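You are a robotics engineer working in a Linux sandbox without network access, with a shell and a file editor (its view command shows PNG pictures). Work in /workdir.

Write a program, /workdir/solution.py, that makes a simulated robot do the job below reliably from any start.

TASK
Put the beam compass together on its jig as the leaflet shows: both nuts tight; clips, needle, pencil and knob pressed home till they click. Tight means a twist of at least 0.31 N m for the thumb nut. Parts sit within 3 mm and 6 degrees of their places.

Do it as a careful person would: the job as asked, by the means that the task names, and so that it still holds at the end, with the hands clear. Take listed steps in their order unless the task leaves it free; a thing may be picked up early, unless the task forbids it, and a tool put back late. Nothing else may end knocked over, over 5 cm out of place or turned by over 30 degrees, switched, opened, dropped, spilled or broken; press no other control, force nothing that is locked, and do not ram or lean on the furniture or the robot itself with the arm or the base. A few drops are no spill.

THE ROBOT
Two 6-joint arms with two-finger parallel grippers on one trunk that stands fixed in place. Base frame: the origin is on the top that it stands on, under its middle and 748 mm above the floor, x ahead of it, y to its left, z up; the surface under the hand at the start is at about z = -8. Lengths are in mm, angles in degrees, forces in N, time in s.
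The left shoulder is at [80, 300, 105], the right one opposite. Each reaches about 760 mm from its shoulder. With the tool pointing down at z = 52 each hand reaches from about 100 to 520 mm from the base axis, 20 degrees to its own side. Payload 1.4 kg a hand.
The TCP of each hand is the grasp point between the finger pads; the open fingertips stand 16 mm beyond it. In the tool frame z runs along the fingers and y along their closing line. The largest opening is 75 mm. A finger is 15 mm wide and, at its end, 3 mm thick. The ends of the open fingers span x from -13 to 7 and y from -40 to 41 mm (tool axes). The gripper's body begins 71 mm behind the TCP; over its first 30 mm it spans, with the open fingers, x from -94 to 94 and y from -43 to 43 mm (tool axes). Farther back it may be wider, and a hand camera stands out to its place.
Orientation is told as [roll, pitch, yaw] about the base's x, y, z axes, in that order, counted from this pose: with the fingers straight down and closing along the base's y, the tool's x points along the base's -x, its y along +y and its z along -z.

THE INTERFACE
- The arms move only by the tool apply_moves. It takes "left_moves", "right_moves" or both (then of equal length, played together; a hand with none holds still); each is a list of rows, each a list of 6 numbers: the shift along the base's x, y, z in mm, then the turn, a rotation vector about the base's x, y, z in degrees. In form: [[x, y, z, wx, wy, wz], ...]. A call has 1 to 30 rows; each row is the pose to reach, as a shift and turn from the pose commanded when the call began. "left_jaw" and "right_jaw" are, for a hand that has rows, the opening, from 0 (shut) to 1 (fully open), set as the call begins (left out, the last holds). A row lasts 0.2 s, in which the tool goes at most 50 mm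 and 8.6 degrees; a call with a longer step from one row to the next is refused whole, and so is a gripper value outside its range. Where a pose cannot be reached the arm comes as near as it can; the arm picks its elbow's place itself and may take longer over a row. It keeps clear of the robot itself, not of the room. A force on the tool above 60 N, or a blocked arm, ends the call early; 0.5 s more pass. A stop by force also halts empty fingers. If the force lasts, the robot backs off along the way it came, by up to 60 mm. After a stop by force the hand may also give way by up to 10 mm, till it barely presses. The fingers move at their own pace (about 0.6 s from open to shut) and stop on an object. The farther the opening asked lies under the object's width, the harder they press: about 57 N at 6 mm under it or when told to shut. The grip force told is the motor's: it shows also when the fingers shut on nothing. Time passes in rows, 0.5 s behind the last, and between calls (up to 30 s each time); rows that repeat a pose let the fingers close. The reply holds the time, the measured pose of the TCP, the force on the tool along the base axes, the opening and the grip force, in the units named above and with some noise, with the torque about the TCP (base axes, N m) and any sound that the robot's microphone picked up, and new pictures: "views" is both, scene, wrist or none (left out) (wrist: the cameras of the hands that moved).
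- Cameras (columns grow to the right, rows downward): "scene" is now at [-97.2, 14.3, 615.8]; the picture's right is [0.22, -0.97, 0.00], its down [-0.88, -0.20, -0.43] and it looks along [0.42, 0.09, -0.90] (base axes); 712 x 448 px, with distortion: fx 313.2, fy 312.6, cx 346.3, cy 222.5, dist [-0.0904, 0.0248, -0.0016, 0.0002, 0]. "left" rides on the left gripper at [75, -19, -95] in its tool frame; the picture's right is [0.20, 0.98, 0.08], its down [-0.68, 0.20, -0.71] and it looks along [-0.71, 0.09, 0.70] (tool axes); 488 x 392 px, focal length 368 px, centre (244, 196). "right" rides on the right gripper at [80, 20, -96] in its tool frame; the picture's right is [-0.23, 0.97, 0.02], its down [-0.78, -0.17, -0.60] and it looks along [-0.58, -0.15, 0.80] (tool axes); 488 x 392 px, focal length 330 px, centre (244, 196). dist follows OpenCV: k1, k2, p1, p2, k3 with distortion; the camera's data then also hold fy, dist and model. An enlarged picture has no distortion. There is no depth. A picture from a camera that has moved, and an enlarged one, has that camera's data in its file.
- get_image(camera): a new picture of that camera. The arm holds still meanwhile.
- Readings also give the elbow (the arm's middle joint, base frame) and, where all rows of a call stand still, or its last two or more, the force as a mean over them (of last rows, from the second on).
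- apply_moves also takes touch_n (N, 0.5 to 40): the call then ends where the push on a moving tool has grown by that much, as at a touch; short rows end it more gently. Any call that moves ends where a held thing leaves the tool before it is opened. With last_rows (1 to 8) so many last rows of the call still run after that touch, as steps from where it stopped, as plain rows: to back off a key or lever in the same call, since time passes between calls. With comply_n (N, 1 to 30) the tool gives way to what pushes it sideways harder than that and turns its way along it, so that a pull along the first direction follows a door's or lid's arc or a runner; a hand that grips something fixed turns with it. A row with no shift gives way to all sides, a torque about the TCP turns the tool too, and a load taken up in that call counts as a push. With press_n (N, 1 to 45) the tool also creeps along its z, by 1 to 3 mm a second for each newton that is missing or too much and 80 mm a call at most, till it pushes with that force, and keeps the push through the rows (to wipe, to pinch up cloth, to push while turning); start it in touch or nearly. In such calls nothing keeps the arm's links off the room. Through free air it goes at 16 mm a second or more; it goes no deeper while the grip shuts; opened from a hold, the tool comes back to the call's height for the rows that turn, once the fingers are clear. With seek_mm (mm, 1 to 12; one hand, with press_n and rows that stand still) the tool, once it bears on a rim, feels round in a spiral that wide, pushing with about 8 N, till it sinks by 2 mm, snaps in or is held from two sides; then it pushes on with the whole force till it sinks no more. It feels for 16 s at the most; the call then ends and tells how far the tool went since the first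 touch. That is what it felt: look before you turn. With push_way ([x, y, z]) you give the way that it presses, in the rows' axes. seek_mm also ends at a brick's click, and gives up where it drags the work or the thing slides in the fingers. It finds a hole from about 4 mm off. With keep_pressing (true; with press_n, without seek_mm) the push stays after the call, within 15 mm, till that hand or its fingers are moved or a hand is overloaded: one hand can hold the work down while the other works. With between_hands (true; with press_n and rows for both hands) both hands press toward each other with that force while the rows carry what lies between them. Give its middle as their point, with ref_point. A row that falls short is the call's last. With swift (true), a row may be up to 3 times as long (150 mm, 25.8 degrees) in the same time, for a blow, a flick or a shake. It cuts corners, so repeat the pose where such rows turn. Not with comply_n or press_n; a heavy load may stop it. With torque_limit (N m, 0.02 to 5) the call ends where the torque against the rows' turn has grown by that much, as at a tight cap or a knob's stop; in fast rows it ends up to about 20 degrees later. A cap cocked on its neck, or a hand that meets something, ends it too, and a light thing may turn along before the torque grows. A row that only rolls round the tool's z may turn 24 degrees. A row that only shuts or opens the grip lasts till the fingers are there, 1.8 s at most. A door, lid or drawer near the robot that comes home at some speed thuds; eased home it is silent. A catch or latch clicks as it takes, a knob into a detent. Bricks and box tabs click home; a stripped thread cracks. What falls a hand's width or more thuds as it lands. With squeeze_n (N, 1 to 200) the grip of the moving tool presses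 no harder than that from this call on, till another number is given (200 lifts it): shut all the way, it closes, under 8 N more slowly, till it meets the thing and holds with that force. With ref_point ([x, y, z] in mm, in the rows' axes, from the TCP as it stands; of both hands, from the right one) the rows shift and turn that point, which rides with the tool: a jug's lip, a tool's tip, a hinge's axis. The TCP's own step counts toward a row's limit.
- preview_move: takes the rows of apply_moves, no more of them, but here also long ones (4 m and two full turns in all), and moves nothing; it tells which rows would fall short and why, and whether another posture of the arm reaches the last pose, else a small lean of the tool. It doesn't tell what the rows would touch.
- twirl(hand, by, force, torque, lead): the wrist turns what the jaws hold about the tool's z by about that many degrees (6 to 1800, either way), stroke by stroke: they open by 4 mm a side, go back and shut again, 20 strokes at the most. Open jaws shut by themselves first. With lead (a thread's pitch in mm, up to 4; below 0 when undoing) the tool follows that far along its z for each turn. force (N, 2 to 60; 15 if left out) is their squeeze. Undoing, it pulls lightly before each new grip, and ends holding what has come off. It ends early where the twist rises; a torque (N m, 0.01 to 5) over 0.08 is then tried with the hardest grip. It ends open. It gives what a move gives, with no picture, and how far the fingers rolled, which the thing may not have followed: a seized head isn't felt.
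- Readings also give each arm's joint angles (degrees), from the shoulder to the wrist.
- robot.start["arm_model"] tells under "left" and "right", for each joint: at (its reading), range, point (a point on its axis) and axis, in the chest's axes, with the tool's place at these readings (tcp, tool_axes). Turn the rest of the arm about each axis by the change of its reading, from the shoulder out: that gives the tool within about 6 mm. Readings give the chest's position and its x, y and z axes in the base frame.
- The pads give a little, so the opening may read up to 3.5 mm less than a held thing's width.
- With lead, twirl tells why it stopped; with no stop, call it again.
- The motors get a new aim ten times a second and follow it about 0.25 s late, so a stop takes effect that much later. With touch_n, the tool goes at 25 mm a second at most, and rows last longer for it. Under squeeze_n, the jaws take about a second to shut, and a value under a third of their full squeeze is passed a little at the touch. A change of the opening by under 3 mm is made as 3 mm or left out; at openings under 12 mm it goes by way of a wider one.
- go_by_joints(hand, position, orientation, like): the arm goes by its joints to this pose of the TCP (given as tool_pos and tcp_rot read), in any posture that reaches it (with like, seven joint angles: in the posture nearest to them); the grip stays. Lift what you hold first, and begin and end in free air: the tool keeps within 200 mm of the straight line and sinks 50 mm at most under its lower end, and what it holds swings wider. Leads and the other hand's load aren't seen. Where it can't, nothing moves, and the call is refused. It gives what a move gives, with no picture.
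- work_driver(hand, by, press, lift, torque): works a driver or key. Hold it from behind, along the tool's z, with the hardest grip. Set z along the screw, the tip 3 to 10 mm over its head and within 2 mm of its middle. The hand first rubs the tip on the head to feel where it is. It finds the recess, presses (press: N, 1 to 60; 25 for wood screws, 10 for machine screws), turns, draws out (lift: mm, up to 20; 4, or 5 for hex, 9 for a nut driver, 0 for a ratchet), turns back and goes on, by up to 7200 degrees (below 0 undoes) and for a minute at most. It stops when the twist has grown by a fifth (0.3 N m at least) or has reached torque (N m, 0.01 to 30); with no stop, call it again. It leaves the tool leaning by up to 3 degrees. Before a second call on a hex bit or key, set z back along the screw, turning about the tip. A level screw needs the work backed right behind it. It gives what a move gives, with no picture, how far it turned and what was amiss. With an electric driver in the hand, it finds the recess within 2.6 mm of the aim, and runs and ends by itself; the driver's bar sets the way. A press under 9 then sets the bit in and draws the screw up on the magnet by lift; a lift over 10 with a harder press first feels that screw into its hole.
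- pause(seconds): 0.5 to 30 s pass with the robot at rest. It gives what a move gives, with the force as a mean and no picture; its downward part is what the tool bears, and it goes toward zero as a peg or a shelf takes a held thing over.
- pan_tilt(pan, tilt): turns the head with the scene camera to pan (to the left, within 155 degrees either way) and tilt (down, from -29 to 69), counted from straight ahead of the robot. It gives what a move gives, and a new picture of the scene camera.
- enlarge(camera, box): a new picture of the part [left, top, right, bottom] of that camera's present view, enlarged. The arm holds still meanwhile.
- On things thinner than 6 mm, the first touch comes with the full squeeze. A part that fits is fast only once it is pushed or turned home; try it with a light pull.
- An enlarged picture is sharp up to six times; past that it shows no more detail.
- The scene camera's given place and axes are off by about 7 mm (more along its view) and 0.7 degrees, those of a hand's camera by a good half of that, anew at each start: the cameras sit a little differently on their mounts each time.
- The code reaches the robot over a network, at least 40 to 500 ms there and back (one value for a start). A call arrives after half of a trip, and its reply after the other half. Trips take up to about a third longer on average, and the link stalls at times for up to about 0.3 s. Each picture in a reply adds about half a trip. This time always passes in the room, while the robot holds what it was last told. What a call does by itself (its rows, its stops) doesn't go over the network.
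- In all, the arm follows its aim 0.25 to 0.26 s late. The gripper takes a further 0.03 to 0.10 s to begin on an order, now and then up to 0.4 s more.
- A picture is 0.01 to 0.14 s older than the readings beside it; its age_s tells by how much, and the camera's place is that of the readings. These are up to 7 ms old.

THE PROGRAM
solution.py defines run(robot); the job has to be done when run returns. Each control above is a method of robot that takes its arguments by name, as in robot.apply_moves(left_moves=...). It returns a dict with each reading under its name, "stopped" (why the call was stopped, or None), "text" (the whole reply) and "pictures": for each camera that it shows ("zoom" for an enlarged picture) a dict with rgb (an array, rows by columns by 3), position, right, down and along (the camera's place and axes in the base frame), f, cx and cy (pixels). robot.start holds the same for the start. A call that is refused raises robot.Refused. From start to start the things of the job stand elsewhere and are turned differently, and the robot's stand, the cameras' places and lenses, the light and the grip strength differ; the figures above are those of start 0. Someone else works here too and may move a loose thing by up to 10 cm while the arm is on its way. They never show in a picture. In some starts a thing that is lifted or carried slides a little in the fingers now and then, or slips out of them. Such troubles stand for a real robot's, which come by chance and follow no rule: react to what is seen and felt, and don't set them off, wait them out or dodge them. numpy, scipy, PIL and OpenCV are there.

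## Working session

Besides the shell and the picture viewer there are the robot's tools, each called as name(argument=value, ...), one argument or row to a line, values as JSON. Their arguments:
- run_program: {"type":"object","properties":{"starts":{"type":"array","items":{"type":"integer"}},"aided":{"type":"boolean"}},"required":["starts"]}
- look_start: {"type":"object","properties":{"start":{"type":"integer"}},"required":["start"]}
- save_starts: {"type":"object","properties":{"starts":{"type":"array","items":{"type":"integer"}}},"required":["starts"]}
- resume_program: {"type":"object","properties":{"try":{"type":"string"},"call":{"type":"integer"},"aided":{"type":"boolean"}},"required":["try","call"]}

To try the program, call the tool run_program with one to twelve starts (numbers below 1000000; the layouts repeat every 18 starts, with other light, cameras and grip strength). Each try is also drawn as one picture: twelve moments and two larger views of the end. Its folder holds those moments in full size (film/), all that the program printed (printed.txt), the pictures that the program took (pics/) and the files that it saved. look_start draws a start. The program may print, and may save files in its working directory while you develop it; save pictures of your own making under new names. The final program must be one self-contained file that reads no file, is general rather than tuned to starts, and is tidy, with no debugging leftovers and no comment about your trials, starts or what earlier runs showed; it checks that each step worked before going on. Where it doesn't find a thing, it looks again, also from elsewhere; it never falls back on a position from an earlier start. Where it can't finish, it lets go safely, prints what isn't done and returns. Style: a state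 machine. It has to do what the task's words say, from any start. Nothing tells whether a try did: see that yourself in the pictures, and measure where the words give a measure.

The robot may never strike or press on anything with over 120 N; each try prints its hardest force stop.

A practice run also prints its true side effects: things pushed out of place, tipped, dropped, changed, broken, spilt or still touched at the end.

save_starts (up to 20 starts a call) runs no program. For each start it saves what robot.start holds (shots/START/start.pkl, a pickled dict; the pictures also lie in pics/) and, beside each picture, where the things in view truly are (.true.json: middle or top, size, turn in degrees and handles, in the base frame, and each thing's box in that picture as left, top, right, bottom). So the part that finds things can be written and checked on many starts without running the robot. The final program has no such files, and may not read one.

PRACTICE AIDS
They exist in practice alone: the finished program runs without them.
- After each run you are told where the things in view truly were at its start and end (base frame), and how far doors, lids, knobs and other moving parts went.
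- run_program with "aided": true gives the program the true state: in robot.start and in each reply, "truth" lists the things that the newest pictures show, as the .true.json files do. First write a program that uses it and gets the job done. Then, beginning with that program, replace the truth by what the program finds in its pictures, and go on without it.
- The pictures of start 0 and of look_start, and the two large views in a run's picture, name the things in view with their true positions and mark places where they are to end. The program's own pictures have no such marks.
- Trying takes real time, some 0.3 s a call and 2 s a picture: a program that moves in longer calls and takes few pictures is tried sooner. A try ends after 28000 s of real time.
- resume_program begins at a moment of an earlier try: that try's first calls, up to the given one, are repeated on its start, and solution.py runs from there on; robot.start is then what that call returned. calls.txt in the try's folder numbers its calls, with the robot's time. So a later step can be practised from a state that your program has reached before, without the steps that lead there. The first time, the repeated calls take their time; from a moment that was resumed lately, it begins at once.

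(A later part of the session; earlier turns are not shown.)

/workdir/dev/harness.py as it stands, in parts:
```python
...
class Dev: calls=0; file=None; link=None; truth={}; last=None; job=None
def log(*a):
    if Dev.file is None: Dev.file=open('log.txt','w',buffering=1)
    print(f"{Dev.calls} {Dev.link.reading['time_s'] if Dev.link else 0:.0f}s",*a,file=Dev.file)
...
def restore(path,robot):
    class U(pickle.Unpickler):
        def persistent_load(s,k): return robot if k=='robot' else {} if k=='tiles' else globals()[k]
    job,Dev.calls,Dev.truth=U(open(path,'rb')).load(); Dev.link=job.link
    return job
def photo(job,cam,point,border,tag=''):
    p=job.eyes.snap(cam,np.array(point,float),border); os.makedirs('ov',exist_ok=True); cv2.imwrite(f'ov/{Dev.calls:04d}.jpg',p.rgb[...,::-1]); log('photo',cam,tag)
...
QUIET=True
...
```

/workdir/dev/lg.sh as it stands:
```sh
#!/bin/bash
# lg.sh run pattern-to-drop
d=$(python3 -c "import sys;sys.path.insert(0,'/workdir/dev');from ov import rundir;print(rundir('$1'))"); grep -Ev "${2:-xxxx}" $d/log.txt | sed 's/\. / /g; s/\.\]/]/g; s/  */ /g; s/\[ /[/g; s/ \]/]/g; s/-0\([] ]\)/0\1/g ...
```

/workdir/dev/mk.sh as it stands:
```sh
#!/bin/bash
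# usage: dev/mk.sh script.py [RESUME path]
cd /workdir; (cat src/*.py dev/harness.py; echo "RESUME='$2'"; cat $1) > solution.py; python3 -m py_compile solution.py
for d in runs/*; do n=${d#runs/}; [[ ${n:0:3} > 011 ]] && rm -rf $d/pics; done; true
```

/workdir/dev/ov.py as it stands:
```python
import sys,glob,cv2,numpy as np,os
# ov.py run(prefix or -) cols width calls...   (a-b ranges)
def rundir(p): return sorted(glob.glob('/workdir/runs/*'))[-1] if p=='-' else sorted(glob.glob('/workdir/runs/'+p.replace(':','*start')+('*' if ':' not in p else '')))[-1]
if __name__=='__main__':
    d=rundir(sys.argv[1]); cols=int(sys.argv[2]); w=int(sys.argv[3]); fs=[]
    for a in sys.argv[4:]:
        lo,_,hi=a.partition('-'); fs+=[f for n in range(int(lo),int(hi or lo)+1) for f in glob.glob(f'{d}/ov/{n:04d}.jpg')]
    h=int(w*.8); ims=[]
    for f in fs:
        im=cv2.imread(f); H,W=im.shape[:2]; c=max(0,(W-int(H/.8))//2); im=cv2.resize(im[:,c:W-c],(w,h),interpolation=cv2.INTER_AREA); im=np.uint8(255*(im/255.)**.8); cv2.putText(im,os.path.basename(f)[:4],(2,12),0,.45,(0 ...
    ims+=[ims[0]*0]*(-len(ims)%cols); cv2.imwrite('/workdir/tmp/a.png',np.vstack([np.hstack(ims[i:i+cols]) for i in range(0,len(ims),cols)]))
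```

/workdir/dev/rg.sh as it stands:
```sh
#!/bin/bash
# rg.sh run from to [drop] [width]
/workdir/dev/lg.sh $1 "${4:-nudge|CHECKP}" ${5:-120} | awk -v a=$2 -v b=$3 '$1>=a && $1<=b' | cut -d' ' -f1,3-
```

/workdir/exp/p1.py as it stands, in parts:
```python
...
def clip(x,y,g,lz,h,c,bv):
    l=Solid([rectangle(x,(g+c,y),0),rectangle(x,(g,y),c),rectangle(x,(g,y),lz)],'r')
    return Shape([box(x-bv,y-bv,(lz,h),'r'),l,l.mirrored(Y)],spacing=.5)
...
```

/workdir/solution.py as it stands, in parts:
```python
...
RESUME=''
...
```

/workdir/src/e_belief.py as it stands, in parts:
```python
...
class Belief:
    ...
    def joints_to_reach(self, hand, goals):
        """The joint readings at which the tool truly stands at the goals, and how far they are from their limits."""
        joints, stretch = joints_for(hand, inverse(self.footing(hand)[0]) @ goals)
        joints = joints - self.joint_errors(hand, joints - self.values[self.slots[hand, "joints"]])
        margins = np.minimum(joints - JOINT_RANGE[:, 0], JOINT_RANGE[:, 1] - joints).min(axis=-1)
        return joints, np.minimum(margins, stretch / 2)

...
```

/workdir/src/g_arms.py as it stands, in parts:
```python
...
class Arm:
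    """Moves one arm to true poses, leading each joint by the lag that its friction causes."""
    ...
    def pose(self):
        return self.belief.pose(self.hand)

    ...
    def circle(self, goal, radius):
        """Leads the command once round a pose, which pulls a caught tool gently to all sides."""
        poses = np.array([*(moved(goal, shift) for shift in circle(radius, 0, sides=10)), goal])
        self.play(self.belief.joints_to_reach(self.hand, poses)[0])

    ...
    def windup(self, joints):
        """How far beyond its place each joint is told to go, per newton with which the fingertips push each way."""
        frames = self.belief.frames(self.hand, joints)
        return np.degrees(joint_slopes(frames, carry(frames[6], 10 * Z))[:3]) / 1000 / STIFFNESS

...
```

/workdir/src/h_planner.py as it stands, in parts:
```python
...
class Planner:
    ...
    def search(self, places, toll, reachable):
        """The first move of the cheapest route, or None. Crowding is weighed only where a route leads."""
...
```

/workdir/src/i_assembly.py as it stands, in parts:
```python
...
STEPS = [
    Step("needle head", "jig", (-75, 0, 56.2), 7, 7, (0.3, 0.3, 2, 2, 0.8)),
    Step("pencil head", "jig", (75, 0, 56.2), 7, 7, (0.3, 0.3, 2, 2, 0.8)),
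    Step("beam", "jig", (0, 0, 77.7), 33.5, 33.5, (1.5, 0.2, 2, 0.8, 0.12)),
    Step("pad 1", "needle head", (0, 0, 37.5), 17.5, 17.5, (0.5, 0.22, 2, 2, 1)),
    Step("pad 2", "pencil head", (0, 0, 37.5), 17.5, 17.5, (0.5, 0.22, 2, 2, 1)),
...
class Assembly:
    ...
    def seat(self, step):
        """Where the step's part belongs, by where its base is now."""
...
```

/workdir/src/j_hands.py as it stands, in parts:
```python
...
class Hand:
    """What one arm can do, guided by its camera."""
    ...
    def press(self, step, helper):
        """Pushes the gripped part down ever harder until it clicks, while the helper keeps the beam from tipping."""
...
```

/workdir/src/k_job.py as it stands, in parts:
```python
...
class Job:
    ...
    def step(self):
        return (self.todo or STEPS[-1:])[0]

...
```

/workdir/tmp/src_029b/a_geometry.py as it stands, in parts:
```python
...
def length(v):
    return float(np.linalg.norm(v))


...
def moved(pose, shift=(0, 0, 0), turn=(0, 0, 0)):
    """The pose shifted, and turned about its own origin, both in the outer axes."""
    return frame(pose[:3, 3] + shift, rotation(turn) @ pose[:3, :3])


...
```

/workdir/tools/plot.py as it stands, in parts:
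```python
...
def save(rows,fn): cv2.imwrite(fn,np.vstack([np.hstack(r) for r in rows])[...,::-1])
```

```bash
cd /workdir; python3 dev/ov.py 030:4 3 400 673 675 677 679 681 685; cp tmp/a.png tmp/b.png; python3 dev/ov.py 030:1 3 400 230 238 242
```

```text
(no output)
```

View /workdir/tmp/b.png

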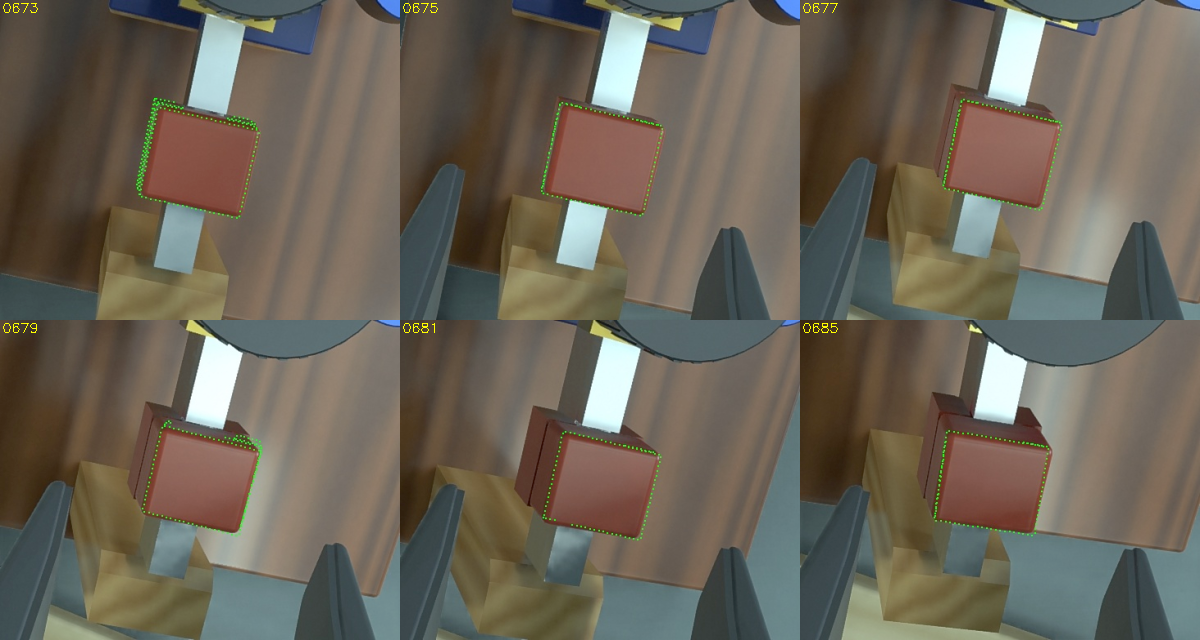

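```bash
cd /workdir; for s in 3 5 6; do dev/lg.sh 030:$s 'xxxx' 330 | grep -E 'CALL.*short' | cut -d' ' -f1,4- | head -4; done; dev/rg.sh 030:3 745 790 'nudge|CHECKP|see' 150; dev/rg.sh 030:6 1275 1290 'nudge|CHECKP|see' 150
```

```text
769 apply_moves {'swift': False} left hand out of reach, approached as far as the arm can: row 6 (row 6: the arm would meet the robot's body; short by 5.0 mm and 0.0 degrees)
784 apply_moves {'swift': False, 'left_jaw': 0.6666666666666666} left hand out of reach, approached as far as the arm can: row 25 (row 25: the arm can't take that pose from this posture; short by 11.0 mm and 1.0 degrees)
819 apply_moves {'swift': False} left hand out of reach, approached as far as the arm can: row 2 (row 2: joint 4 at its end (1 is at the shoulder); short by 11.0 mm and 1.0 degrees)
860 apply_moves {'swift': False} right hand out of reach, approached as far as the arm can: row 1 (row 1: the arm would meet the robot's body; short by 4.0 mm and 1.0 degrees)
919 apply_moves {'swift': False, 'left_jaw': 0.6666666666666666} left hand out of reach, approached as far as the arm can: row 19 (row 19: the arm would meet the other arm; short by 8.0 mm and 0.0 degrees)
1006 apply_moves {'swift': False} left hand out of reach, approached as far as the arm can: row 1 (row 1: the arm would meet the robot's body; short by 3.0 mm and 1.0 degrees)
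1040 apply_moves {'swift': False, 'left_jaw': 0.6666666666666666} left hand out of reach, approached as far as the arm can: row 20 (row 20: the arm would meet the robot's body; short by 9.0 mm and 0.0 degrees)
1289 apply_moves {'swift': False} left hand out of reach, approached as far as the arm can: row 1 (row 1: the arm would meet the robot's body; short by 7.0 mm and 1.0 degrees)
745 preview right hand would fall short: row 8 (row 8: the arm would meet the robot's body; short by 23.0 mm and 0.0 degrees; no clear posture r
746 preview right hand would fall short: row 8 (row 8: the arm would meet the robot's body; short by 23.0 mm and 0.0 degrees; no clear posture r
752 exam right clip 1 0.82 [201 -269 -3] up [-1 0 0]
752 PLAN clip 1 right set_down cost 32.1 open 35 lean 31/45 cpu 3.8
753 preview right hand would fall short: row 8 (row 8: the arm would meet the robot's body; short by 13.0 mm and 0.0 degrees; no clear posture r
754 preview right hand would fall short: row 8 (row 8: the arm would meet the robot's body; short by 13.0 mm and 0.0 degrees; no clear posture r
755 preview right hand would fall short: row 8 (row 8: the arm would meet the robot's body; short by 10.0 mm and 0.0 degrees; no clear posture r
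756 preview right hand would fall short: row 8 (row 8: the arm would meet the robot's body; short by 10.0 mm and 0.0 degrees; no clear posture r
759 PLAN clip 1 left insert cost 20.3 open 35 lean 33/60 cpu 2.3
766 miss [7.87 -0.56 6.52 -0.07 0.64 0.3] F [-1.3 6.9 0.1]
768 miss [0.19 -0.96 0.84 -0.34 -0.22 0.14] F [0.6 -6.2 1.7]
769 CALL apply_moves {'swift': False} left hand out of reach, approached as far as the arm can: row 6 (row 6: the arm would meet the robot's bod
770 TROUBLE take the left arm did not get there: out of reach
779 preview right hand would fall short: row 8 (row 8: the arm would meet the robot's body; short by 9.0 mm and 0.0 degrees; no clear posture re
780 preview right hand would fall short: row 8 (row 8: the arm would meet the robot's body; short by 9.0 mm and 0.0 degrees; no clear posture re
784 CALL apply_moves {'swift': False, 'left_jaw': 0.6666666666666666} left hand out of reach, approached as far as the arm can: row 25 (row 25: 
785 TROUBLE approach the left arm did not get there: out of reach
1276 miss [0.63 -0.31 0.93 0.18 0.26 0.48] F [-1.8 -0.8 1.8]
1278 push r [3 6 -13] F [-1 -4 12] [0 0.1 0] d [-1.6 0.8 -1 0 0.3 0.3] False
1279 push l [0 0 -6] F [1 -1 4] [-0.1 -0.1 0] d [-0.4 0.5 -0.8 0.2 0.1 -0.1] False
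1280 push r [4 7 -15] F [-3 -6 14] [0.1 0.1 0.1] d [0 0 -0.4 -0.1 0 0] False
1281 push l [0 0 -9] F [2 -2 9] [-0.1 -0.2 0] d [-0.5 0.6 -0.9 0.2 0.1 -0.1] False
1282 push r [5 7 -16] F [-4 -7 15] [0.1 0.1 0.1] d [0 -0.1 -0.1 0 0 0] False
1283 push l [0 0 -12] F [3 -2 11] [0 -0.2 0] d [-0.8 0.9 -2.1 0.5 0.4 -0.1] False
1284 push r [6 8 -18] F [-5 -7 15] [0.1 0.1 0.1] d [0.2 -0.2 -0.2 -0.1 -0.1 -0.1] False
1285 push l [0 0 -15] F [2 -2 15] [0 -0.2 -0.1] d [-0.7 0.8 -2.7 0.3 0.3 -0.1] False
1286 push r [7 8 -19] F [-6 -9 17] [0.2 0.1 0.1] d [0.2 -0.2 -0.4 -0.1 0 -0.1] False
1287 push l [0 0 -18] F [3 -1 19] [0 -0.2 -0.1] d [-1.4 0.8 -3.1 0.3 0.4 -0.1] False
1288 push r [8 9 -21] F [-6 -8 20] [0.2 0 0.1] d [0.2 -0.1 -0.3 0 0 0] False
1289 CALL apply_moves {'swift': False} left hand out of reach, approached as far as the arm can: row 1 (row 1: the arm would meet the robot's bo
1290 TROUBLE press the left arm did not get there: out of reach
```

```bash
cd /workdir; dev/rg.sh 030:6 140 480 'nudge|CHECKP|see|miss|exam|PLAN' 120; dev/rg.sh 030:6 1105 1153 'nudge|CHECKP|see|push r|miss' 120
```

```text
171 aim 3 1.0
172 dip 8.3 7.5 [-2.3 2.8 -0.5]
173 INSERT pencil head [-0.1 -0.4 2 -1.5 1.2 0.5]
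177 PLACE pencil head [0.4 0.3 1.9 0.1 -0.1 0.1]
179 VERIFY pencil head [-0.2 0.4 0 -0.1 -0.3 0]
189 preview right hand would fall short: row 8 (row 8: the arm would meet the robot's body; short by 41.0 mm and 0.
190 preview right hand would fall short: row 8 (row 8: the arm would meet the robot's body; short by 41.0 mm and 0.
193 preview right hand would fall short: row 8 (row 8: the arm would meet the robot's body; short by 41.0 mm and 0.
194 preview right hand would fall short: row 8 (row 8: the arm would meet the robot's body; short by 41.0 mm and 0.
229 aim 6 2.1
230 dip 11.2 2.6 [0.2 0 6.9]
269 aim 2 0.7
270 dip 9.8 9.7 [-2.9 -3.7 -1.6]
271 INSERT beam [0.4 -0.1 29.4 -0.2 -1.4 0]
277 TROUBLE place the beam sticks on its way down
290 aim 2 0.9
291 dip 10.1 7.2 [0.3 0.7 1.7]
292 INSERT beam [1.1 0.1 32 -0.7 -1.2 0]
296 PLACE beam [-1.1 0.4 0.3 -0.2 0.2 -0.1]
298 VERIFY beam [-0.5 0.1 0.5 0.4 0 0.1]
340 aim 5 1.0
341 dip 8.9 7.3 [-1.6 1.3 -0.3]
342 INSERT pad 1 [0 0.8 13.7 -2.5 0.3 -1.1]
348 TROUBLE place the pad 1 sticks on its way down
373 aim 8 1.0
374 dip 12.0 12.2 [1.4 -1.1 0.9]
375 INSERT pad 1 [0.4 0.6 12.1 -2.3 1 -0.4]
379 PLACE pad 1 [0.7 0.7 2.5 0.3 -0.1 -0.2]
381 VERIFY pad 1 [0.7 0 0.8 0.8 0.8 -0.4]
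412 aim 1 0.9
413 dip 8.1 4.7 [-1.1 1.9 1.3]
414 INSERT pad 2 [-0.5 0.4 15.5 -1.2 1 0.2]
420 TROUBLE place the pad 2 sticks on its way down
435 aim 3 0.6
436 dip 9.9 6.8 [-1.2 2.9 1.4]
437 INSERT pad 2 [0 0.3 15.3 -1 1.3 -0.6]
443 TROUBLE place the pad 2 sticks on its way down
451 dip 7.1 5.1 [-0.7 0.4 0.6]
1118 push l [0 0 -6] F [0 0 5] [0 0 0] d [-0.2 0 -0.2 0 0 0] False
1120 push l [0 0 -9] F [0 1 6] [-0.1 -0.1 0] d [-0.1 0 -0.7 0.1 0.1 0] False
1122 push l [0 0 -12] F [0 0 10] [0 -0.2 0] d [-0.2 0.2 -0.5 0.1 0.1 -0.1] False
1124 push l [0 0 -15] F [0 0 13] [0 -0.2 0] d [0 0.4 -0.2 0.1 0 0] False
1126 push l [0 0 -18] F [2 -1 17] [0 -0.3 0] d [-0.2 0.1 -0.2 0 0 0] False
1128 push l [0 0 -21] F [2 0 20] [-0.1 -0.3 0] d [-0.4 0.3 -0.6 0.1 0.1 0] False
1130 push l [0 0 -24] F [0 -1 22] [-0.1 -0.4 0] d [-1 0.7 -2 0.2 0.4 0] False
1132 push l [0 0 -27] F [2 -2 26] [0.1 -0.4 -0.1] d [-0.8 0.6 -2.8 0.2 0.4 0] False
1134 push l [0 0 -30] F [2 -3 30] [0 -0.6 0] d [-0.2 0.2 -0.8 0 0 0] False
1136 push l [0 0 -33] F [0 -2 34] [0.1 -0.6 0] d [-0.3 -0.4 0 0 0 -0.1] False
1138 push l [0 0 -36] F [0 -1 36] [0 -0.7 0] d [-0.4 0.2 -0.3 0 0.1 0] False
1140 push l [0 0 -39] F [2 -2 40] [0 -0.7 0] d [0 0.2 -0.1 0.1 0 0] False
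1142 push l [0 0 -42] F [0 -1 42] [-0.1 -0.8 -0.1] d [-0.4 0.2 -0.3 0.1 0.1 0] False
1144 push l [0 0 -45] F [3 -2 46] [0 -0.8 -0.1] d [-0.2 0.1 -0.2 0 0 0] False
1146 push l [0 0 -48] F [1 -2 47] [0 -0.9 0] d [-0.2 0.1 -0.3 0 0 0] False
1147 push l [0 0 0] F [0 2 6] [0 0 0] d [3.8 -2.8 7.6 -1.2 -1.7 0] False
1152 TROUBLE press the needle did not click
```

```bash
cd /workdir; dev/rg.sh 030:6 1040 1117 'nudge|CHECKP|see|push r|miss|prev' 120; ls runs/030_start6/ov | awk '$1>"1085" && $1<"1185"' | tr '\n' ' ' | sed 's/.jpg//g'; ls runs/030_start6 runs/030_start6/film
```

```text
1041 VERIFY clip 2 [0.3 -0.1 0 0.6 -1.6 -0.1]
1050 PLAN needle left insert cost 3.0 open 33 lean 30/30 cpu 0.5
1052 PLAN needle left insert cost 3.0 open 33 lean 30/30 cpu 0.2
1074 PLAN needle left insert cost 1.5 open 0 lean 29/29 cpu 0.1
1083 aim 2 0.8
1084 dip 8.3 7.7 [-0.2 0.7 0.1]
1085 INSERT needle [0 -0.6 49.6 -1.6 1.1 0]
1089 PLACE needle [-0.6 1.7 6.2 0.5 0.3 0]
1091 VERIFY needle [-0.3 0.7 2.1 1.9 0.3 0]
1103 PLAN needle right insert cost 4.1 open 26 lean 30/0 cpu 0.5
1085 1087 1090 1091 1095 1096 1098 1100 1102 1106 1107 1109 1111 1113 1115 1161 1162 1165 1170 1171 1176 1177 1179 1181 runs/030_start6:
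calls.txt
ck
film
film.png
lags.txt
log.txt
ov
pics
printed.txt
solution.py

runs/030_start6/film:
00_0s.png
01_75s.png
02_199s.png
03_487s.png
04_745s.png
05_1142s.png
06_1564s.png
07_1707s.png
08_1718s.png
09_1730s.png
10_1938s.png
11_2097s.png
```

```bash
cd /workdir; python3 dev/ov.py 030:6 3 420 1090 1091 1115 1161 1162 1170
```

```text
(no output)
```

View /workdir/tmp/a.png

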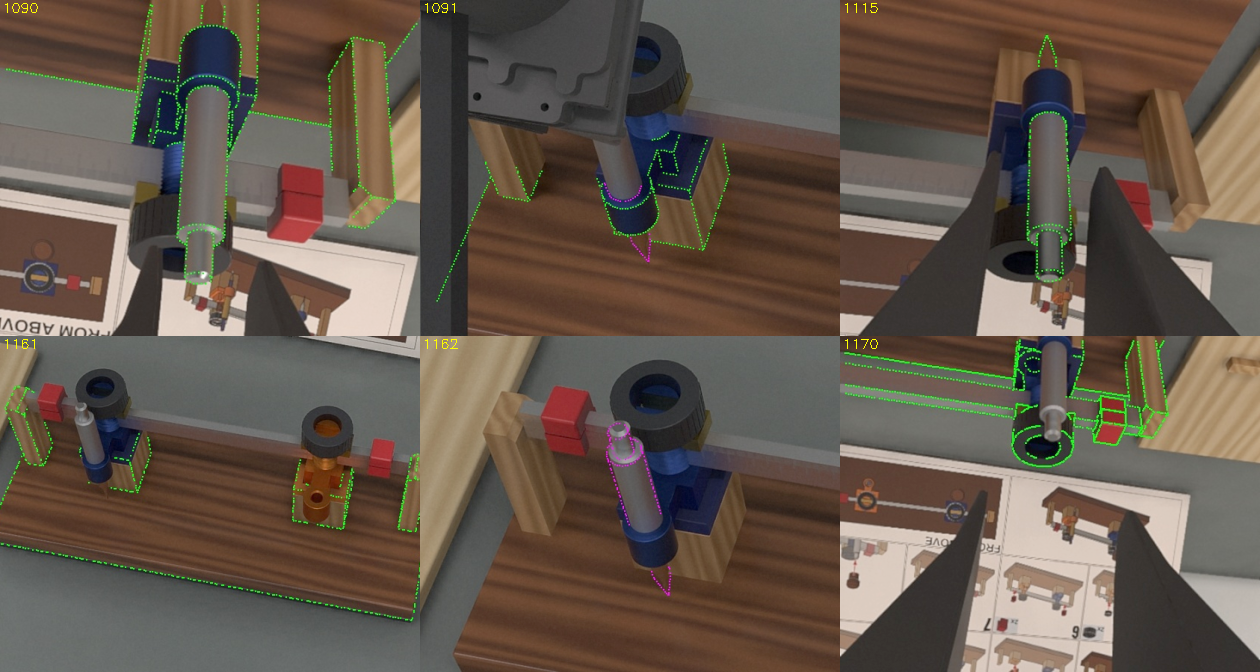

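```bash
cd /workdir; dev/lg.sh 030:6 'xxxx' 200 | grep -E 'heard' | cut -d' ' -f1,4-; tail -30 runs/030_start6/printed.txt | cut -c1-600; for s in 3 4; do dev/lg.sh 030:$s 'xxxx' 200 | grep -E 'heard' | cut -d' ' -f1,4-; done
```

```text
893 apply_moves {'swift': False} heard: snap
1033 apply_moves {'swift': False} heard: snap
PLACE: the beam sticks on its way down
PLACE: the pad 1 sticks on its way down
PLACE: the pad 2 sticks on its way down
PLACE: the pad 2 sticks on its way down
PRESS: the needle did not click
TAKE: the needle is not where it should be
PRESS: the left arm did not get there: out of reach
PRESS: the needle is not where it should be
crashed
1131 apply_moves {'swift': False} heard: snap
1258 apply_moves {'swift': False} heard: snap
1354 apply_moves {'swift': False} heard: snap
1443 apply_moves {'swift': False} heard: snap
1550 apply_moves {'swift': False} heard: snap
751 apply_moves {'swift': False} heard: snap
846 apply_moves {'swift': False} heard: snap
1036 apply_moves {'swift': False} heard: snap
1129 apply_moves {'swift': False} heard: snap
1221 apply_moves {'swift': False} heard: snap
```

```bash
cd /workdir; dev/rg.sh 030:6 1116 1150 'nudge|CHECKP|see|push l|miss' 120 | awk 'NR%2==1'; dev/rg.sh 030:6 1160 1275 'nudge|CHECKP|push|miss|prev|see . beam|see .* (jig|beam|pad|nut|clip|leaf|pencil)' 120 | head -30
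```

```text
1117 push r [3 4 -13] F [-2 -4 12] [-0.1 0.1 0] d [0 -0.5 -1.5 -0.2 0.1 0] False
1121 push r [4 4 -16] F [-4 -4 16] [-0.5 0.2 0] d [0.2 0.1 -0.3 0 0 0] False
1125 push r [6 4 -19] F [-6 -4 19] [-0.1 0.2 0] d [0 0 -0.2 0 0 0] False
1129 push r [8 5 -22] F [-4 -3 23] [-0.2 0.4 0] d [0.2 -0.2 -0.2 0 -0.1 0] False
1133 push r [10 5 -25] F [-8 -4 23] [0 0.3 0] d [0.2 -0.3 -3.1 -0.4 0.2 0] False
1137 push r [12 5 -28] F [-9 -3 27] [0.3 0.3 0.1] d [0.2 -0.2 -0.1 -0.1 -0.1 0] False
1141 push r [14 5 -31] F [-12 -4 28] [0.2 0.4 0.1] d [0.1 0 -0.1 0 0 0.1] False
1145 push r [16 6 -34] F [-14 -5 31] [0.3 0.4 0.1] d [0.2 -0.2 -0.3 0 0 0] False
1162 see scene needle False [0.49 e0.69 c0.59 sh0.76 su30] [0.57 e0.68 c0.59 sh0.76 su0] d 0.0mm 0.0deg
1163 exam scene needle 0.58 [293 135 84] up [0 0 1]
1164 exam scene needle 0.05 [178 -135 12] up [-0.2 1 -0.1]
1165 exam scene needle 0.37 [171 -225 65] up [0 0 1]
1165 see scene needle True [0.58 e0.68 c0.63 sh0.83 su0] [0.62 e0.74 c0.61 sh0.84 su0] d 3.2mm 0.8deg
1170 see left needle head True [0.41 e0.49 c0.64 sh0.23 su2] [0.62 e0.66 c0.97 sh0.17 su9] d 5.7mm 12.1deg
1171 see left needle True [0.79 e0.85 c0.95 sh0.66 su15] d 3.7mm 3.3deg
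1171 PLAN needle left insert cost 2.1 open 33 lean 23/23 cpu 0.5
1173 PLAN needle left insert cost 3.5 open 33 lean 23/23 cpu 0.3
1176 see left needle head True [0.56 e0.59 c0.95 sh0.19 su9] [0.49 e0.54 c0.77 sh0.23 su0] d 1.5mm 0.9deg
1177 see left needle True [0.81 e0.83 c0.93 sh0.67 su1] d 0.2mm 0.7deg
1179 see left needle True [0.54 e0.62 c0.69 sh0.91 su1] [0.57 e0.64 c0.71 sh0.92 su1] d 0.6mm 0.0deg
1181 see left needle False [0.49 e0.59 c0.57 sh0.90 su0] [0.50 e0.61 c0.58 sh0.91 su0] d 0.0mm 0.0deg
1181 TROUBLE take the needle is not where it should be
1188 exam scene needle 0.52 [292 135 84] up [0 0 1]
1189 exam scene needle -0.01 [153 -187 6] up [-0.1 1 -0.1]
1190 exam scene needle 0.41 [169 -223 69] up [0 0 1]
1195 exam scene needle 0.03 [252 241 20] up [0 1 0.3]
1196 exam scene needle 0.04 [304 237 15] up [-0.1 1 0]
1197 exam scene needle 0 [74 389 14] up [0 1 0]
1198 exam scene needle 0 [94 333 14] up [0 1 0]
1199 exam scene needle 0 [84 351 14] up [0 1 0]
1206 exam scene needle 0 [84 458 14] up [0 1 0]
1207 exam scene needle 0 [80 513 14] up [0 1 0]
1208 exam scene needle 0 [71 396 8] up [-0.1 1 0.1]
1209 exam scene needle 0 [88 489 14] up [0 1 0]
1210 exam scene needle 0 [203 748 14] up [0 1 0]
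1232 exam scene needle 0 [456 661 14] up [0 1 0]
1234 exam scene needle 0 [84 -442 14] up [0 1 0]
1235 exam scene needle 0 [82 -499 14] up [0 1 0]
```

```bash
cd /workdir; grep -E '^(1118|1130|1146|1152|1279|1289|1481) ' runs/030_start6/log.txt | cut -c1-30; dev/rg.sh 030:4 880 1040 'nudge|CHECKP|see|push r|miss|prev|exam' 120;  dev/rg.sh 030:3 1310 1360 'nudge|CHECKP|see|push r|miss|prev|exam' 120
```

```text
1118 1591s   push l [ 0. -0. -
1130 1606s   push l [  0.  -0.
1146 1626s   push l [  0.  -0.
1152 1638s TROUBLE press the n
1152 1638s CHECKPOINT recover 
1279 1796s   push l [ 0. -0. -
1289 1808s   CALL apply_moves 
1481 2095s TROUBLE press the n
1481 2095s Traceback (most rec
1481 2095s END cpu 119
894 aim 6 0.6
895 dip 8.7 5.0 [-1.7 -4.7 -1.8]
896 INSERT needle [1.8 -0.9 48.5 -0.8 -0.4 0]
902 TROUBLE place the needle sticks on its way down
906 PLAN needle right insert cost 4.7 open 0 lean 29/28 cpu 0.1
915 aim 2 0.6
916 dip 9.4 7.6 [-2.3 -4.7 -2.6]
917 INSERT needle [1.4 0.2 46.9 -1.1 -1.3 0]
924 TROUBLE place the needle sticks on its way down
933 dip 5.2 1.1 [-5.2 -2.3 3.6]
945 PLAN needle right insert cost 6.2 open 32 lean 23/23 cpu 0.4
947 PLAN needle right insert cost 6.1 open 32 lean 23/23 cpu 0.2
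959 PLAN needle right insert cost 4.3 open 0 lean 22/23 cpu 0.1
969 aim 2 0.6
970 dip 8.8 3.3 [-0.8 -1.5 0.5]
972 dip 6.0 0.0 [-0.9 -1 0.2]
974 dip -4.5 -0.4 [0.5 2.9 0]
980 aim 3 0.7
981 dip 8.5 3.8 [-1.5 -3.4 -1.1]
983 dip 5.0 0.1 [-0.8 -4.6 -1.9]
985 dip -4.5 -9.3 [0.1 1.2 0]
995 aim 5 0.7
996 dip 9.3 10.3 [-1.8 -5 -3]
997 INSERT needle [0.6 -0.2 43.8 -0.5 -0.8 0]
1001 PLACE needle [-0.2 1 3 0 -0.3 0]
1003 VERIFY needle [-0.3 -0.4 1.7 -0.5 0.3 0]
1016 PLAN needle right insert cost 5.9 open 26 lean 30/0 cpu 0.6
1028 push l [0 0 -6] F [0 1 6] [0 -0.1 0] d [-1.2 -0.8 -1.4 -0.2 0.6 -0.2] False
1030 push l [0 0 -9] F [0 1 7] [0 -0.1 0] d [-0.4 0.3 -1 0.1 0.2 0] False
1032 push l [0 0 -12] F [2 0 13] [0 -0.1 -0.1] d [-0.6 0.1 -0.8 0 0.2 0] False
1034 push l [0 0 -15] F [1 0 16] [0.1 0 0] d [-0.4 0.2 -1 0.1 0.2 0] False
1036 CALL apply_moves {'swift': False} heard: snap
1036 push l [0 0 -18] F [-1 -2 19] [0.1 -0.3 0] d [-0.5 1 -2.2 0.3 0.1 0] True
1037 push l [0 0 0] F [0 -2 4] [0 0.1 0] d [2.8 -1.2 4.6 -0.3 -1.1 0.1] True
1311 aim 6 0.4
1312 dip 9.2 6.7 [0.1 -3.9 -0.4]
1313 INSERT needle [0.6 -0.5 47.6 0 -0.5 0]
1319 PLACE needle [-0.2 -0.3 6.1 0.1 0.3 0]
1321 VERIFY needle [0 -0.2 2.5 -0.4 0.2 0]
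1334 PLAN needle right insert cost 5.0 open 26 lean 38/0 cpu 0.7
1348 push l [0 0 -6] F [1 0 5] [0.1 -0.2 0] d [-1 0.1 -1.4 0.1 0.5 -0.1] False
1350 push l [0 0 -9] F [1 0 8] [0.1 -0.2 0] d [-0.3 0.6 -0.5 0.2 0.2 0.1] False
1352 push l [0 0 -12] F [1 1 12] [0.1 -0.1 0] d [-0.4 0.4 -0.7 0.2 0.2 0] False
1354 CALL apply_moves {'swift': False} heard: snap
1354 push l [0 0 -15] F [1 -1 16] [0 -0.2 -0.1] d [-0.2 0.3 -1.1 0.2 0.1 0] True
1355 push l [0 0 0] F [1 2 1] [-0.2 0.1 -0.1] d [1.7 -1.3 2.2 -0.7 -0.9 0.1] True
1360 PLAN needle left insert cost 4.8 open 32 lean 37/0 cpu 0.7
```

```bash
cd /workdir; ls runs/030_start4/ov | awk '$1>"1000" && $1<"1050"' | tr '\n' ' ' | sed 's/.jpg//g'; python3 - <<'E'
from PIL import Image
ims=[Image.open(p) for p in ['runs/030_start6/ov/1113.jpg','runs/030_start6/ov/1179.jpg','runs/030_start6/ov/1181.jpg']]
W=sum(i.width for i in ims); o=Image.new('RGB',(W,ims[0].height)); x=0
for i in ims: o.paste(i,(x,0)); x+=i.width
print(o.size); o.resize((1500,int(o.height*1500/W))).save('tmp/a.png')
E
cat runs/030_start6/calls.txt | sed -n '1086,1090p;1117,1120p' | cut -c1-200; ls runs/030_start6/pics | wc -l
```

```text
1002 1003 1006 1007 1009 1011 1013 1015 1020 1021 1023 1025 1043 1044 1045 1046 (1464, 392)
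1086 1542.7 s apply_moves
1087 1542.9 s enlarge
1088 1544.4 s apply_moves
1089 1547.6 s apply_moves
1090 1547.8 s enlarge
1117 1590.0 s apply_moves
1118 1591.2 s apply_moves
1119 1592.4 s apply_moves
1120 1593.7 s apply_moves
1268
```

View /workdir/tmp/a.png

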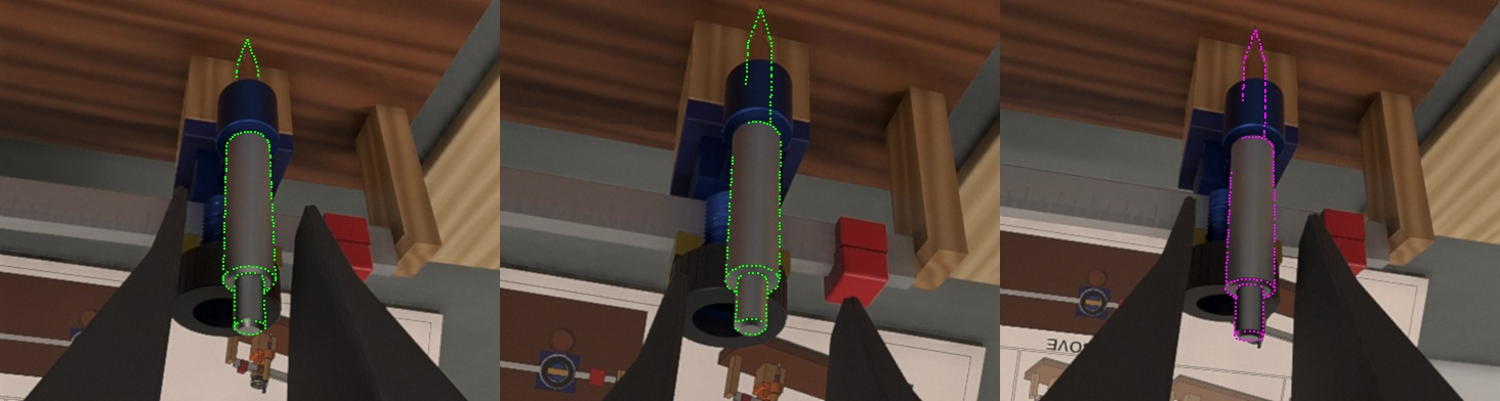

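```bash
cd /workdir; grep CHECKP runs/030_start6/log.txt | awk '$1>1080 && $1<1155'; cat > dev/t_press.py <<'E'
def main(robot):
    global QUIET
    J=restore(RESUME,robot); J.todo=STEPS[12-len(J.todo):]
    p0=Arm.push
    def push(self,q,f):
        r=p0(self,q,f)
        if self.hand==J.step.presser:
            Dev.truth={}; photo(J,'scene',J.assembly.seat(STEPS[2])[:3,3],150)
            log('TRUTH',[(t['name'],t.get('centre'),{k:v for k,v in t.items() if k not in('name','centre','size','box','call','top')}) for t in Dev.truth.values() if re.search('needle|beam$|jig',t['name'])])
        return r
    Arm.push=push
    J.press()
E
dev/mk.sh dev/t_press.py /workdir/runs/030_start6/ck/1103.pkl
```

```text
1091 1548s CHECKPOINT brace needle cpu 92
1103 1570s CHECKPOINT press needle cpu 93
1152 1638s CHECKPOINT recover needle cpu 94
```

resume_program(
  try="030_start6",
  call=1103,
  aided=true,
)

```text
start 6: the program ran to its end; ended at 1643 s after 66 calls; force stops 0; side effects: beam nut is still touched; picture: runs/031_start6/film.png
truly, at the start (base frame, mm): needle head middle [438.0, 146.0, 22.0], turned -17.0 degrees; pencil head middle [500.0, 343.0, 24.0], turned 51.0 degrees; compass beam middle [293.0, -270.0, 19.0], turned -1.0 degrees; pressure pad middle [366.0, 350.0, 15.0], turned 66.0 degrees; pressure pad middle [357.0, 277.0, 15.0], turned -100.0 degrees; thumb nut middle [292.0, 382.0, 10.0], turned -119.0 degrees; end clip middle [306.0, -166.0, 10.0], turned 81.0 degrees; thumb nut middle [274.0, 271.0, 10.0], turned 43.0 degrees; end clip middle [380.0, -89.0, 0.0], turned -93.0 degrees; compass needle middle [171.0, -169.0, 63.0], turned -91.0 degrees; holder pencil middle [170.0, -221.0, 68.0], turned -91.0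 degrees; wooden knob middle [366.0, -235.0, 15.0], turned 37.0 degrees; head board middle [370.0, 316.0, 2.0], turned -100.0 degrees; beam board middle [294.0, -219.0, 27.0], turned -91.0 degrees; white t-shirt middle [255.0, -507.0, 32.0], its own corners (two of the hem, then the upper outer ends) [[266.0, -446.0, -2.0], [259.0, -509.0, -2.0], [156.0, -529.0, -2.0], [341.0, -474.0, -2.0]], the middle of its top edge [235.0, -596.0, 0.0], 19% lying open; compass jig middle [293.0, 56.0, 39.0], turned -101.0 degrees
truly, at the end (base frame, mm): needle head middle [310.0, 133.0, 80.0], turned -101.0 degrees; pencil head middle [281.0, -22.0, 80.0], turned -101.0 degrees; compass beam middle [310.0, 54.0, 83.0], turned 80.0 degrees; pressure pad middle [295.0, -25.0, 96.0], turned 78.0 degrees; pressure pad middle [324.0, 130.0, 96.0], turned -102.0 degrees; thumb nut middle [295.0, -24.0, 107.0], turned -103.0 degrees; end clip middle [288.0, -62.0, 87.0], turned -101.0 degrees; thumb nut middle [324.0, 130.0, 107.0], turned 73.0 degrees; compass needle middle [293.0, 136.0, 78.0], turned -30.0 degrees; compass jig middle [294.0, 56.0, 39.0], turned -101.0 degrees; beam board middle [294.0, -224.0, 27.0], turned -92.0 degrees; head board middle [370.0, 316.0, 2.0], turned -100.0 degrees; compass leaflet middle [590.0, 73.0, 126.0], turned -102.0 degrees
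crashed
```

```bash
cd /workdir; grep TRUTH runs/031_start6/log.txt | sed -n '1p' | cut -c1-900;  tail -5 runs/031_start6/log.txt | cut -c1-200; python3 - <<'E'
import re
for l in open('/workdir/runs/031_start6/log.txt'):
    if 'TRUTH' in l:
        t=eval(l.split('TRUTH')[1]); print(l[:5],[(n[-6:],c) for n,c,_ in t])
E
```

```text
1119 1591s TRUTH [('needle head', [309.0, 133.0, 80.0], {'yaw': -100.0, 'tilt': 0, 'foot_top_z': [51.0, 109.0]}), ('compass beam', [309.0, 54.0, 83.0], {'yaw': 80.0, 'tilt': 0, 'foot_top_z': [74.0, 91.0]}), ('compass needle', [292.0, 136.0, 77.0], {'yaw': -29.0, 'tilt': 0, 'foot_top_z': [20.0, 135.0]}), ('compass jig', [293.0, 56.0, 39.0], {'yaw': -101.0, 'tilt': 0, 'foot_top_z': [-7.0, 85.0]})]
  File "solution.py", line 2629, in g
  File "solution.py", line 2496, in press
<run_path>.Trouble: the needle did not click

1168 1641s END cpu 2
1119  [('e head', [309.0, 133.0, 80.0]), ('s beam', [309.0, 54.0, 83.0]), ('needle', [292.0, 136.0, 77.0]), ('ss jig', [293.0, 56.0, 39.0])]
1122  [('e head', [309.0, 133.0, 80.0]), ('s beam', [309.0, 54.0, 83.0]), ('needle', [292.0, 136.0, 77.0]), ('ss jig', [293.0, 56.0, 39.0])]
1125  [('e head', [309.0, 133.0, 80.0]), ('s beam', [309.0, 54.0, 83.0]), ('needle', [292.0, 136.0, 77.0]), ('ss jig', [293.0, 56.0, 39.0])]
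1128  [('e head', [309.0, 134.0, 80.0]), ('s beam', [309.0, 54.0, 83.0]), ('needle', [292.0, 137.0, 77.0]), ('ss jig', [293.0, 56.0, 39.0])]
1131  [('e head', [309.0, 134.0, 80.0]), ('s beam', [309.0, 54.0, 83.0]), ('needle', [292.0, 137.0, 77.0]), ('ss jig', [293.0, 56.0, 39.0])]
1134  [('e head', [310.0, 134.0, 80.0]), ('s beam', [309.0, 54.0, 83.0]), ('needle', [292.0, 137.0, 77.0]), ('ss jig', [293.0, 56.0, 39.0])]
1137  [('e head', [310.0, 134.0, 80.0]), ('s beam', [310.0, 54.0, 83.0]), ('needle', [292.0, 137.0, 77.0]), ('ss jig', [293.0, 56.0, 39.0])]
1140  [('e head', [310.0, 134.0, 80.0]), ('s beam', [310.0, 54.0, 83.0]), ('needle', [292.0, 137.0, 77.0]), ('ss jig', [293.0, 56.0, 39.0])]
1143  [('e head', [309.0, 134.0, 80.0]), ('s beam', [310.0, 54.0, 83.0]), ('needle', [292.0, 137.0, 77.0]), ('ss jig', [293.0, 56.0, 39.0])]
1146  [('e head', [309.0, 134.0, 80.0]), ('s beam', [310.0, 54.0, 83.0]), ('needle', [292.0, 137.0, 77.0]), ('ss jig', [293.0, 56.0, 39.0])]
1149  [('e head', [309.0, 134.0, 80.0]), ('s beam', [310.0, 54.0, 83.0]), ('needle', [292.0, 137.0, 77.0]), ('ss jig', [294.0, 56.0, 39.0])]
1152  [('e head', [310.0, 134.0, 80.0]), ('s beam', [310.0, 54.0, 83.0]), ('needle', [292.0, 137.0, 77.0]), ('ss jig', [294.0, 56.0, 39.0])]
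1155  [('e head', [310.0, 134.0, 80.0]), ('s beam', [310.0, 54.0, 83.0]), ('needle', [292.0, 137.0, 76.0]), ('ss jig', [294.0, 56.0, 39.0])]
1158  [('e head', [310.0, 134.0, 80.0]), ('s beam', [310.0, 54.0, 83.0]), ('needle', [292.0, 137.0, 76.0]), ('ss jig', [294.0, 56.0, 39.0])]
1161  [('e head', [310.0, 134.0, 80.0]), ('s beam', [310.0, 54.0, 83.0]), ('needle', [292.0, 137.0, 76.0]), ('ss jig', [294.0, 56.0, 39.0])]
1163  [('e head', [310.0, 134.0, 80.0]), ('s beam', [310.0, 54.0, 83.0]), ('needle', [292.0, 137.0, 77.0]), ('ss jig', [294.0, 56.0, 39.0])]
```

```bash
cd /workdir; cat > dev/t_press.py <<'E'
def main(robot):
    global QUIET
    J=restore(RESUME,robot); J.todo=STEPS[12-len(J.todo):]
    def tr():
            Dev.truth={}; photo(J,'scene',J.assembly.seat(STEPS[9])[:3,3]+Z*50,45)
            log('TRUTH',[(t['name'][-6:],t.get('centre'),t['foot_top_z'],t['tilt']) for t in Dev.truth.values() if re.search('needle',t['name'])])
    def press(self, step, helper):
        across, up = self.belief.pose(self.assembly.jig)[:3, 1:3].T
        along, start, braced = np.cross(across, up), self.arm.pose, helper.arm.motors
        wrist = helper.arm.windup(braced)[:, 3:]
        tr()
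        for force,side in [(0,0*X),(6,0*X),(15,0*X),(24,0*X)]+[(24,s) for s in circle(4,0,sides=6)]+[(24,s) for s in circle(8,0,sides=6)]:
            brace = 0.3 * force * across * (step.base != "beam") - (10 + 0.5 * force) * up
            easing = -(along @ wrist) @ (brace @ wrist) / length(along @ wrist) ** 2
            helper.arm.push(braced, brace + along * np.clip(easing, -10, 10))
            joints = self.belief.joints_to_reach(self.name, moved(start, Z * (self.arm.pose - start)[2, 3]))[0]
            self.arm.push(joints, -force * up+side); tr()
            if self.link.clicked:
                break
        for arm in (self.arm, helper.arm):
            arm.push(arm.motors, np.zeros(3))
        tr()
    Hand.press=press
    J.press()
E
dev/mk.sh dev/t_press.py /workdir/runs/030_start6/ck/1103.pkl
```

```text
(no output)
```

resume_program(
  try="030_start6",
  call=1103,
  aided=true,
)

```text
start 6: the program ran to its end; ended at 1641 s after 63 calls; force stops 0; side effects: beam bar is still touched; beam nut is still touched; beam needle is still touched; picture: runs/032_start6/film.png
truly, at the start (base frame, mm): needle head middle [438.0, 146.0, 22.0], turned -17.0 degrees; pencil head middle [500.0, 343.0, 24.0], turned 51.0 degrees; compass beam middle [293.0, -270.0, 19.0], turned -1.0 degrees; pressure pad middle [366.0, 350.0, 15.0], turned 66.0 degrees; pressure pad middle [357.0, 277.0, 15.0], turned -100.0 degrees; thumb nut middle [292.0, 382.0, 10.0], turned -119.0 degrees; end clip middle [306.0, -166.0, 10.0], turned 81.0 degrees; thumb nut middle [274.0, 271.0, 10.0], turned 43.0 degrees; end clip middle [380.0, -89.0, 0.0], turned -93.0 degrees; compass needle middle [171.0, -169.0, 63.0], turned -91.0 degrees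; holder pencil middle [170.0, -221.0, 68.0], turned -91.0 degrees; wooden knob middle [366.0, -235.0, 15.0], turned 37.0 degrees; head board middle [370.0, 316.0, 2.0], turned -100.0 degrees; beam board middle [294.0, -219.0, 27.0], turned -91.0 degrees; white t-shirt middle [255.0, -507.0, 32.0], its own corners (two of the hem, then the upper outer ends) [[266.0, -446.0, -2.0], [259.0, -509.0, -2.0], [156.0, -529.0, -2.0], [341.0, -474.0, -2.0]], the middle of its top edge [235.0, -596.0, 0.0], 19% lying open; compass jig middle [293.0, 56.0, 39.0], turned -101.0 degrees
truly, at the end (base frame, mm): needle head middle [309.0, 133.0, 80.0], turned -99.0 degrees; pencil head middle [281.0, -21.0, 80.0], turned -100.0 degrees; compass beam middle [309.0, 54.0, 83.0], turned 80.0 degrees; pressure pad middle [295.0, -24.0, 95.0], turned 79.0 degrees; pressure pad middle [323.0, 131.0, 95.0], turned -101.0 degrees; thumb nut middle [295.0, -24.0, 107.0], turned -102.0 degrees; end clip middle [289.0, -61.0, 87.0], turned -100.0 degrees; thumb nut middle [323.0, 131.0, 107.0], turned 73.0 degrees; compass needle middle [292.0, 136.0, 77.0], turned -28.0 degrees; compass jig middle [294.0, 56.0, 39.0], turned -101.0 degrees; head board middle [370.0, 316.0, 2.0], turned -100.0 degrees; compass leaflet middle [590.0, 73.0, 126.0], turned -102.0 degrees
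crashed
```

```bash
cd /workdir; dev/lg.sh 032:6 'see|nudge|photo|miss|CHECKP|push r' 170 | cut -d' ' -f3- | sed 's/\.0//g'
```

```text
TRUTH [('e head', [309, 133, 80], [51, 109], 0), ('needle', [292, 136, 77], [20, 135], 0)]
push l [0 0 0] F [1 0 0] [0 0 0] d [0 0 0 0 0 0] False
TRUTH [('e head', [309, 133, 80], [51, 109], 0), ('needle', [292, 136, 77], [20, 135], 0)]
push l [0 0 -6] F [-3 1 3] [-0.1 -0.2 0] d [0.1 0.3 -0.5 0.2 0 0] False
TRUTH [('e head', [309, 133, 80], [51, 109], 0), ('needle', [292, 136, 77], [20, 135], 0)]
push l [0 0 -15] F [0 1 12] [0 -0.3 0] d [-0.3 0.6 -0.9 0.2 0.2 -0.1] False
TRUTH [('e head', [309, 133, 80], [51, 109], 0), ('needle', [292, 136, 77], [20, 134], 0)]
push l [0 0 -24] F [0 1 21] [0 -0.5 0] d [-2 1.8 -3.3 0.6 0.6 0] False
TRUTH [('e head', [309, 134, 80], [51, 109], 1), ('needle', [292, 137, 77], [20, 134], 0)]
push l [4 0 -24] F [-3 -1 24] [0 -0.2 0] d [2.7 -0.9 -0.3 -0.1 -0.7 0.1] False
TRUTH [('e head', [310, 134, 80], [51, 109], 1), ('needle', [292, 136, 77], [20, 134], 1)]
push l [2 4 -24] F [-1 -4 24] [-0.2 -0.4 0] d [-1.7 2 -1.5 0.5 0.4 -0.1] False
TRUTH [('e head', [310, 134, 80], [51, 109], 1), ('needle', [292, 137, 77], [20, 134], 1)]
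push l [-2 4 -24] F [3 -6 24] [0 -0.5 -0.1] d [-1.6 1.3 -0.5 0.3 0.3 -0.2] False
TRUTH [('e head', [310, 134, 80], [51, 109], 1), ('needle', [292, 137, 77], [19, 134], 1)]
push l [-4 0 -24] F [4 0 23] [-0.1 -0.7 -0.1] d [-1.1 -1.5 -0.1 -0.3 0.3 -0.2] False
TRUTH [('e head', [309, 134, 80], [51, 109], 1), ('needle', [292, 137, 77], [19, 134], 1)]
push l [-2 -4 -24] F [1 2 25] [0.1 -0.5 0] d [0.8 -1.9 -0.1 -0.5 -0.2 0] False
TRUTH [('e head', [309, 134, 80], [51, 109], 1), ('needle', [292, 137, 77], [19, 134], 1)]
push l [2 -4 -24] F [-1 3 26] [0.1 -0.3 0] d [1.4 -1.3 0.6 -0.3 -0.4 0.2] False
TRUTH [('e head', [309, 133, 80], [51, 109], 1), ('needle', [292, 136, 77], [19, 134], 1)]
push l [9 0 -24] F [-8 -1 25] [0 0.1 0] d [3.3 0.5 0.9 0.1 -0.9 0.3] False
TRUTH [('e head', [310, 133, 80], [51, 109], 1), ('needle', [293, 136, 77], [19, 134], 1)]
push l [4 8 -24] F [-5 -5 24] [-0.3 -0.3 -0.1] d [-2.3 4.1 -1.8 1 0.5 -0.2] False
TRUTH [('e head', [310, 134, 80], [51, 109], 1), ('needle', [293, 137, 77], [19, 134], 1)]
push l [-4 8 -24] F [4 -6 26] [-0.2 -0.7 -0.1] d [-2.3 1.9 0.1 0.4 0.5 -0.2] False
TRUTH [('e head', [310, 134, 80], [51, 109], 1), ('needle', [292, 137, 77], [19, 134], 1)]
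push l [-9 0 -24] F [7 -1 25] [-0.1 -0.9 0] d [-2.2 -2.1 -0.1 -0.5 0.5 -0.2] False
TRUTH [('e head', [309, 134, 80], [51, 109], 1), ('needle', [292, 137, 77], [19, 134], 1)]
push l [-4 -8 -24] F [4 6 24] [0.3 -0.6 0] d [0.6 -4.1 0.1 -1 -0.1 0.4] False
TRUTH [('e head', [309, 133, 80], [51, 109], 1), ('needle', [292, 136, 77], [19, 134], 1)]
CALL apply_moves {'swift': False} left hand out of reach, approached as far as the arm can: row 1 (row 1: the arm would meet the other arm; short by 13 mm an
TROUBLE press the left arm did not get there: out of reach
Traceback (most recent call last):
"solution.py", line 2612, in run
"solution.py", line 2688, in main
"solution.py", line 2629, in g
"solution.py", line 2492, in press
"solution.py", line 2681, in press
"solution.py", line 2651, in push
"solution.py", line 1578, in push
"solution.py", line 1449, in play
left arm did not get there: out of reach

END cpu 1
```

```bash
cd /workdir; ls runs/032_start6/ov | tr '\n' ' '| sed 's/.jpg//g'; grep CHECKP runs/030_start4/log.txt | awk '$1>1000 && $1<1020'; sed -i 's/for force,side in .*/for force,side in [(f,0*X) for f in range(0,40,3)]:/' dev/t_press.py; dev/mk.sh dev/t_press.py /workdir/runs/030_start4/ck/1016.pkl
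```

```text
1106 1107 1109 1111 1113 1115 1117 1120 1123 1126 1129 1132 1135 1138 1141 1144 1147 1150 1153 1156 1159 1162 1003 1924s CHECKPOINT brace needle cpu 83
1016 1950s CHECKPOINT press needle cpu 84
```

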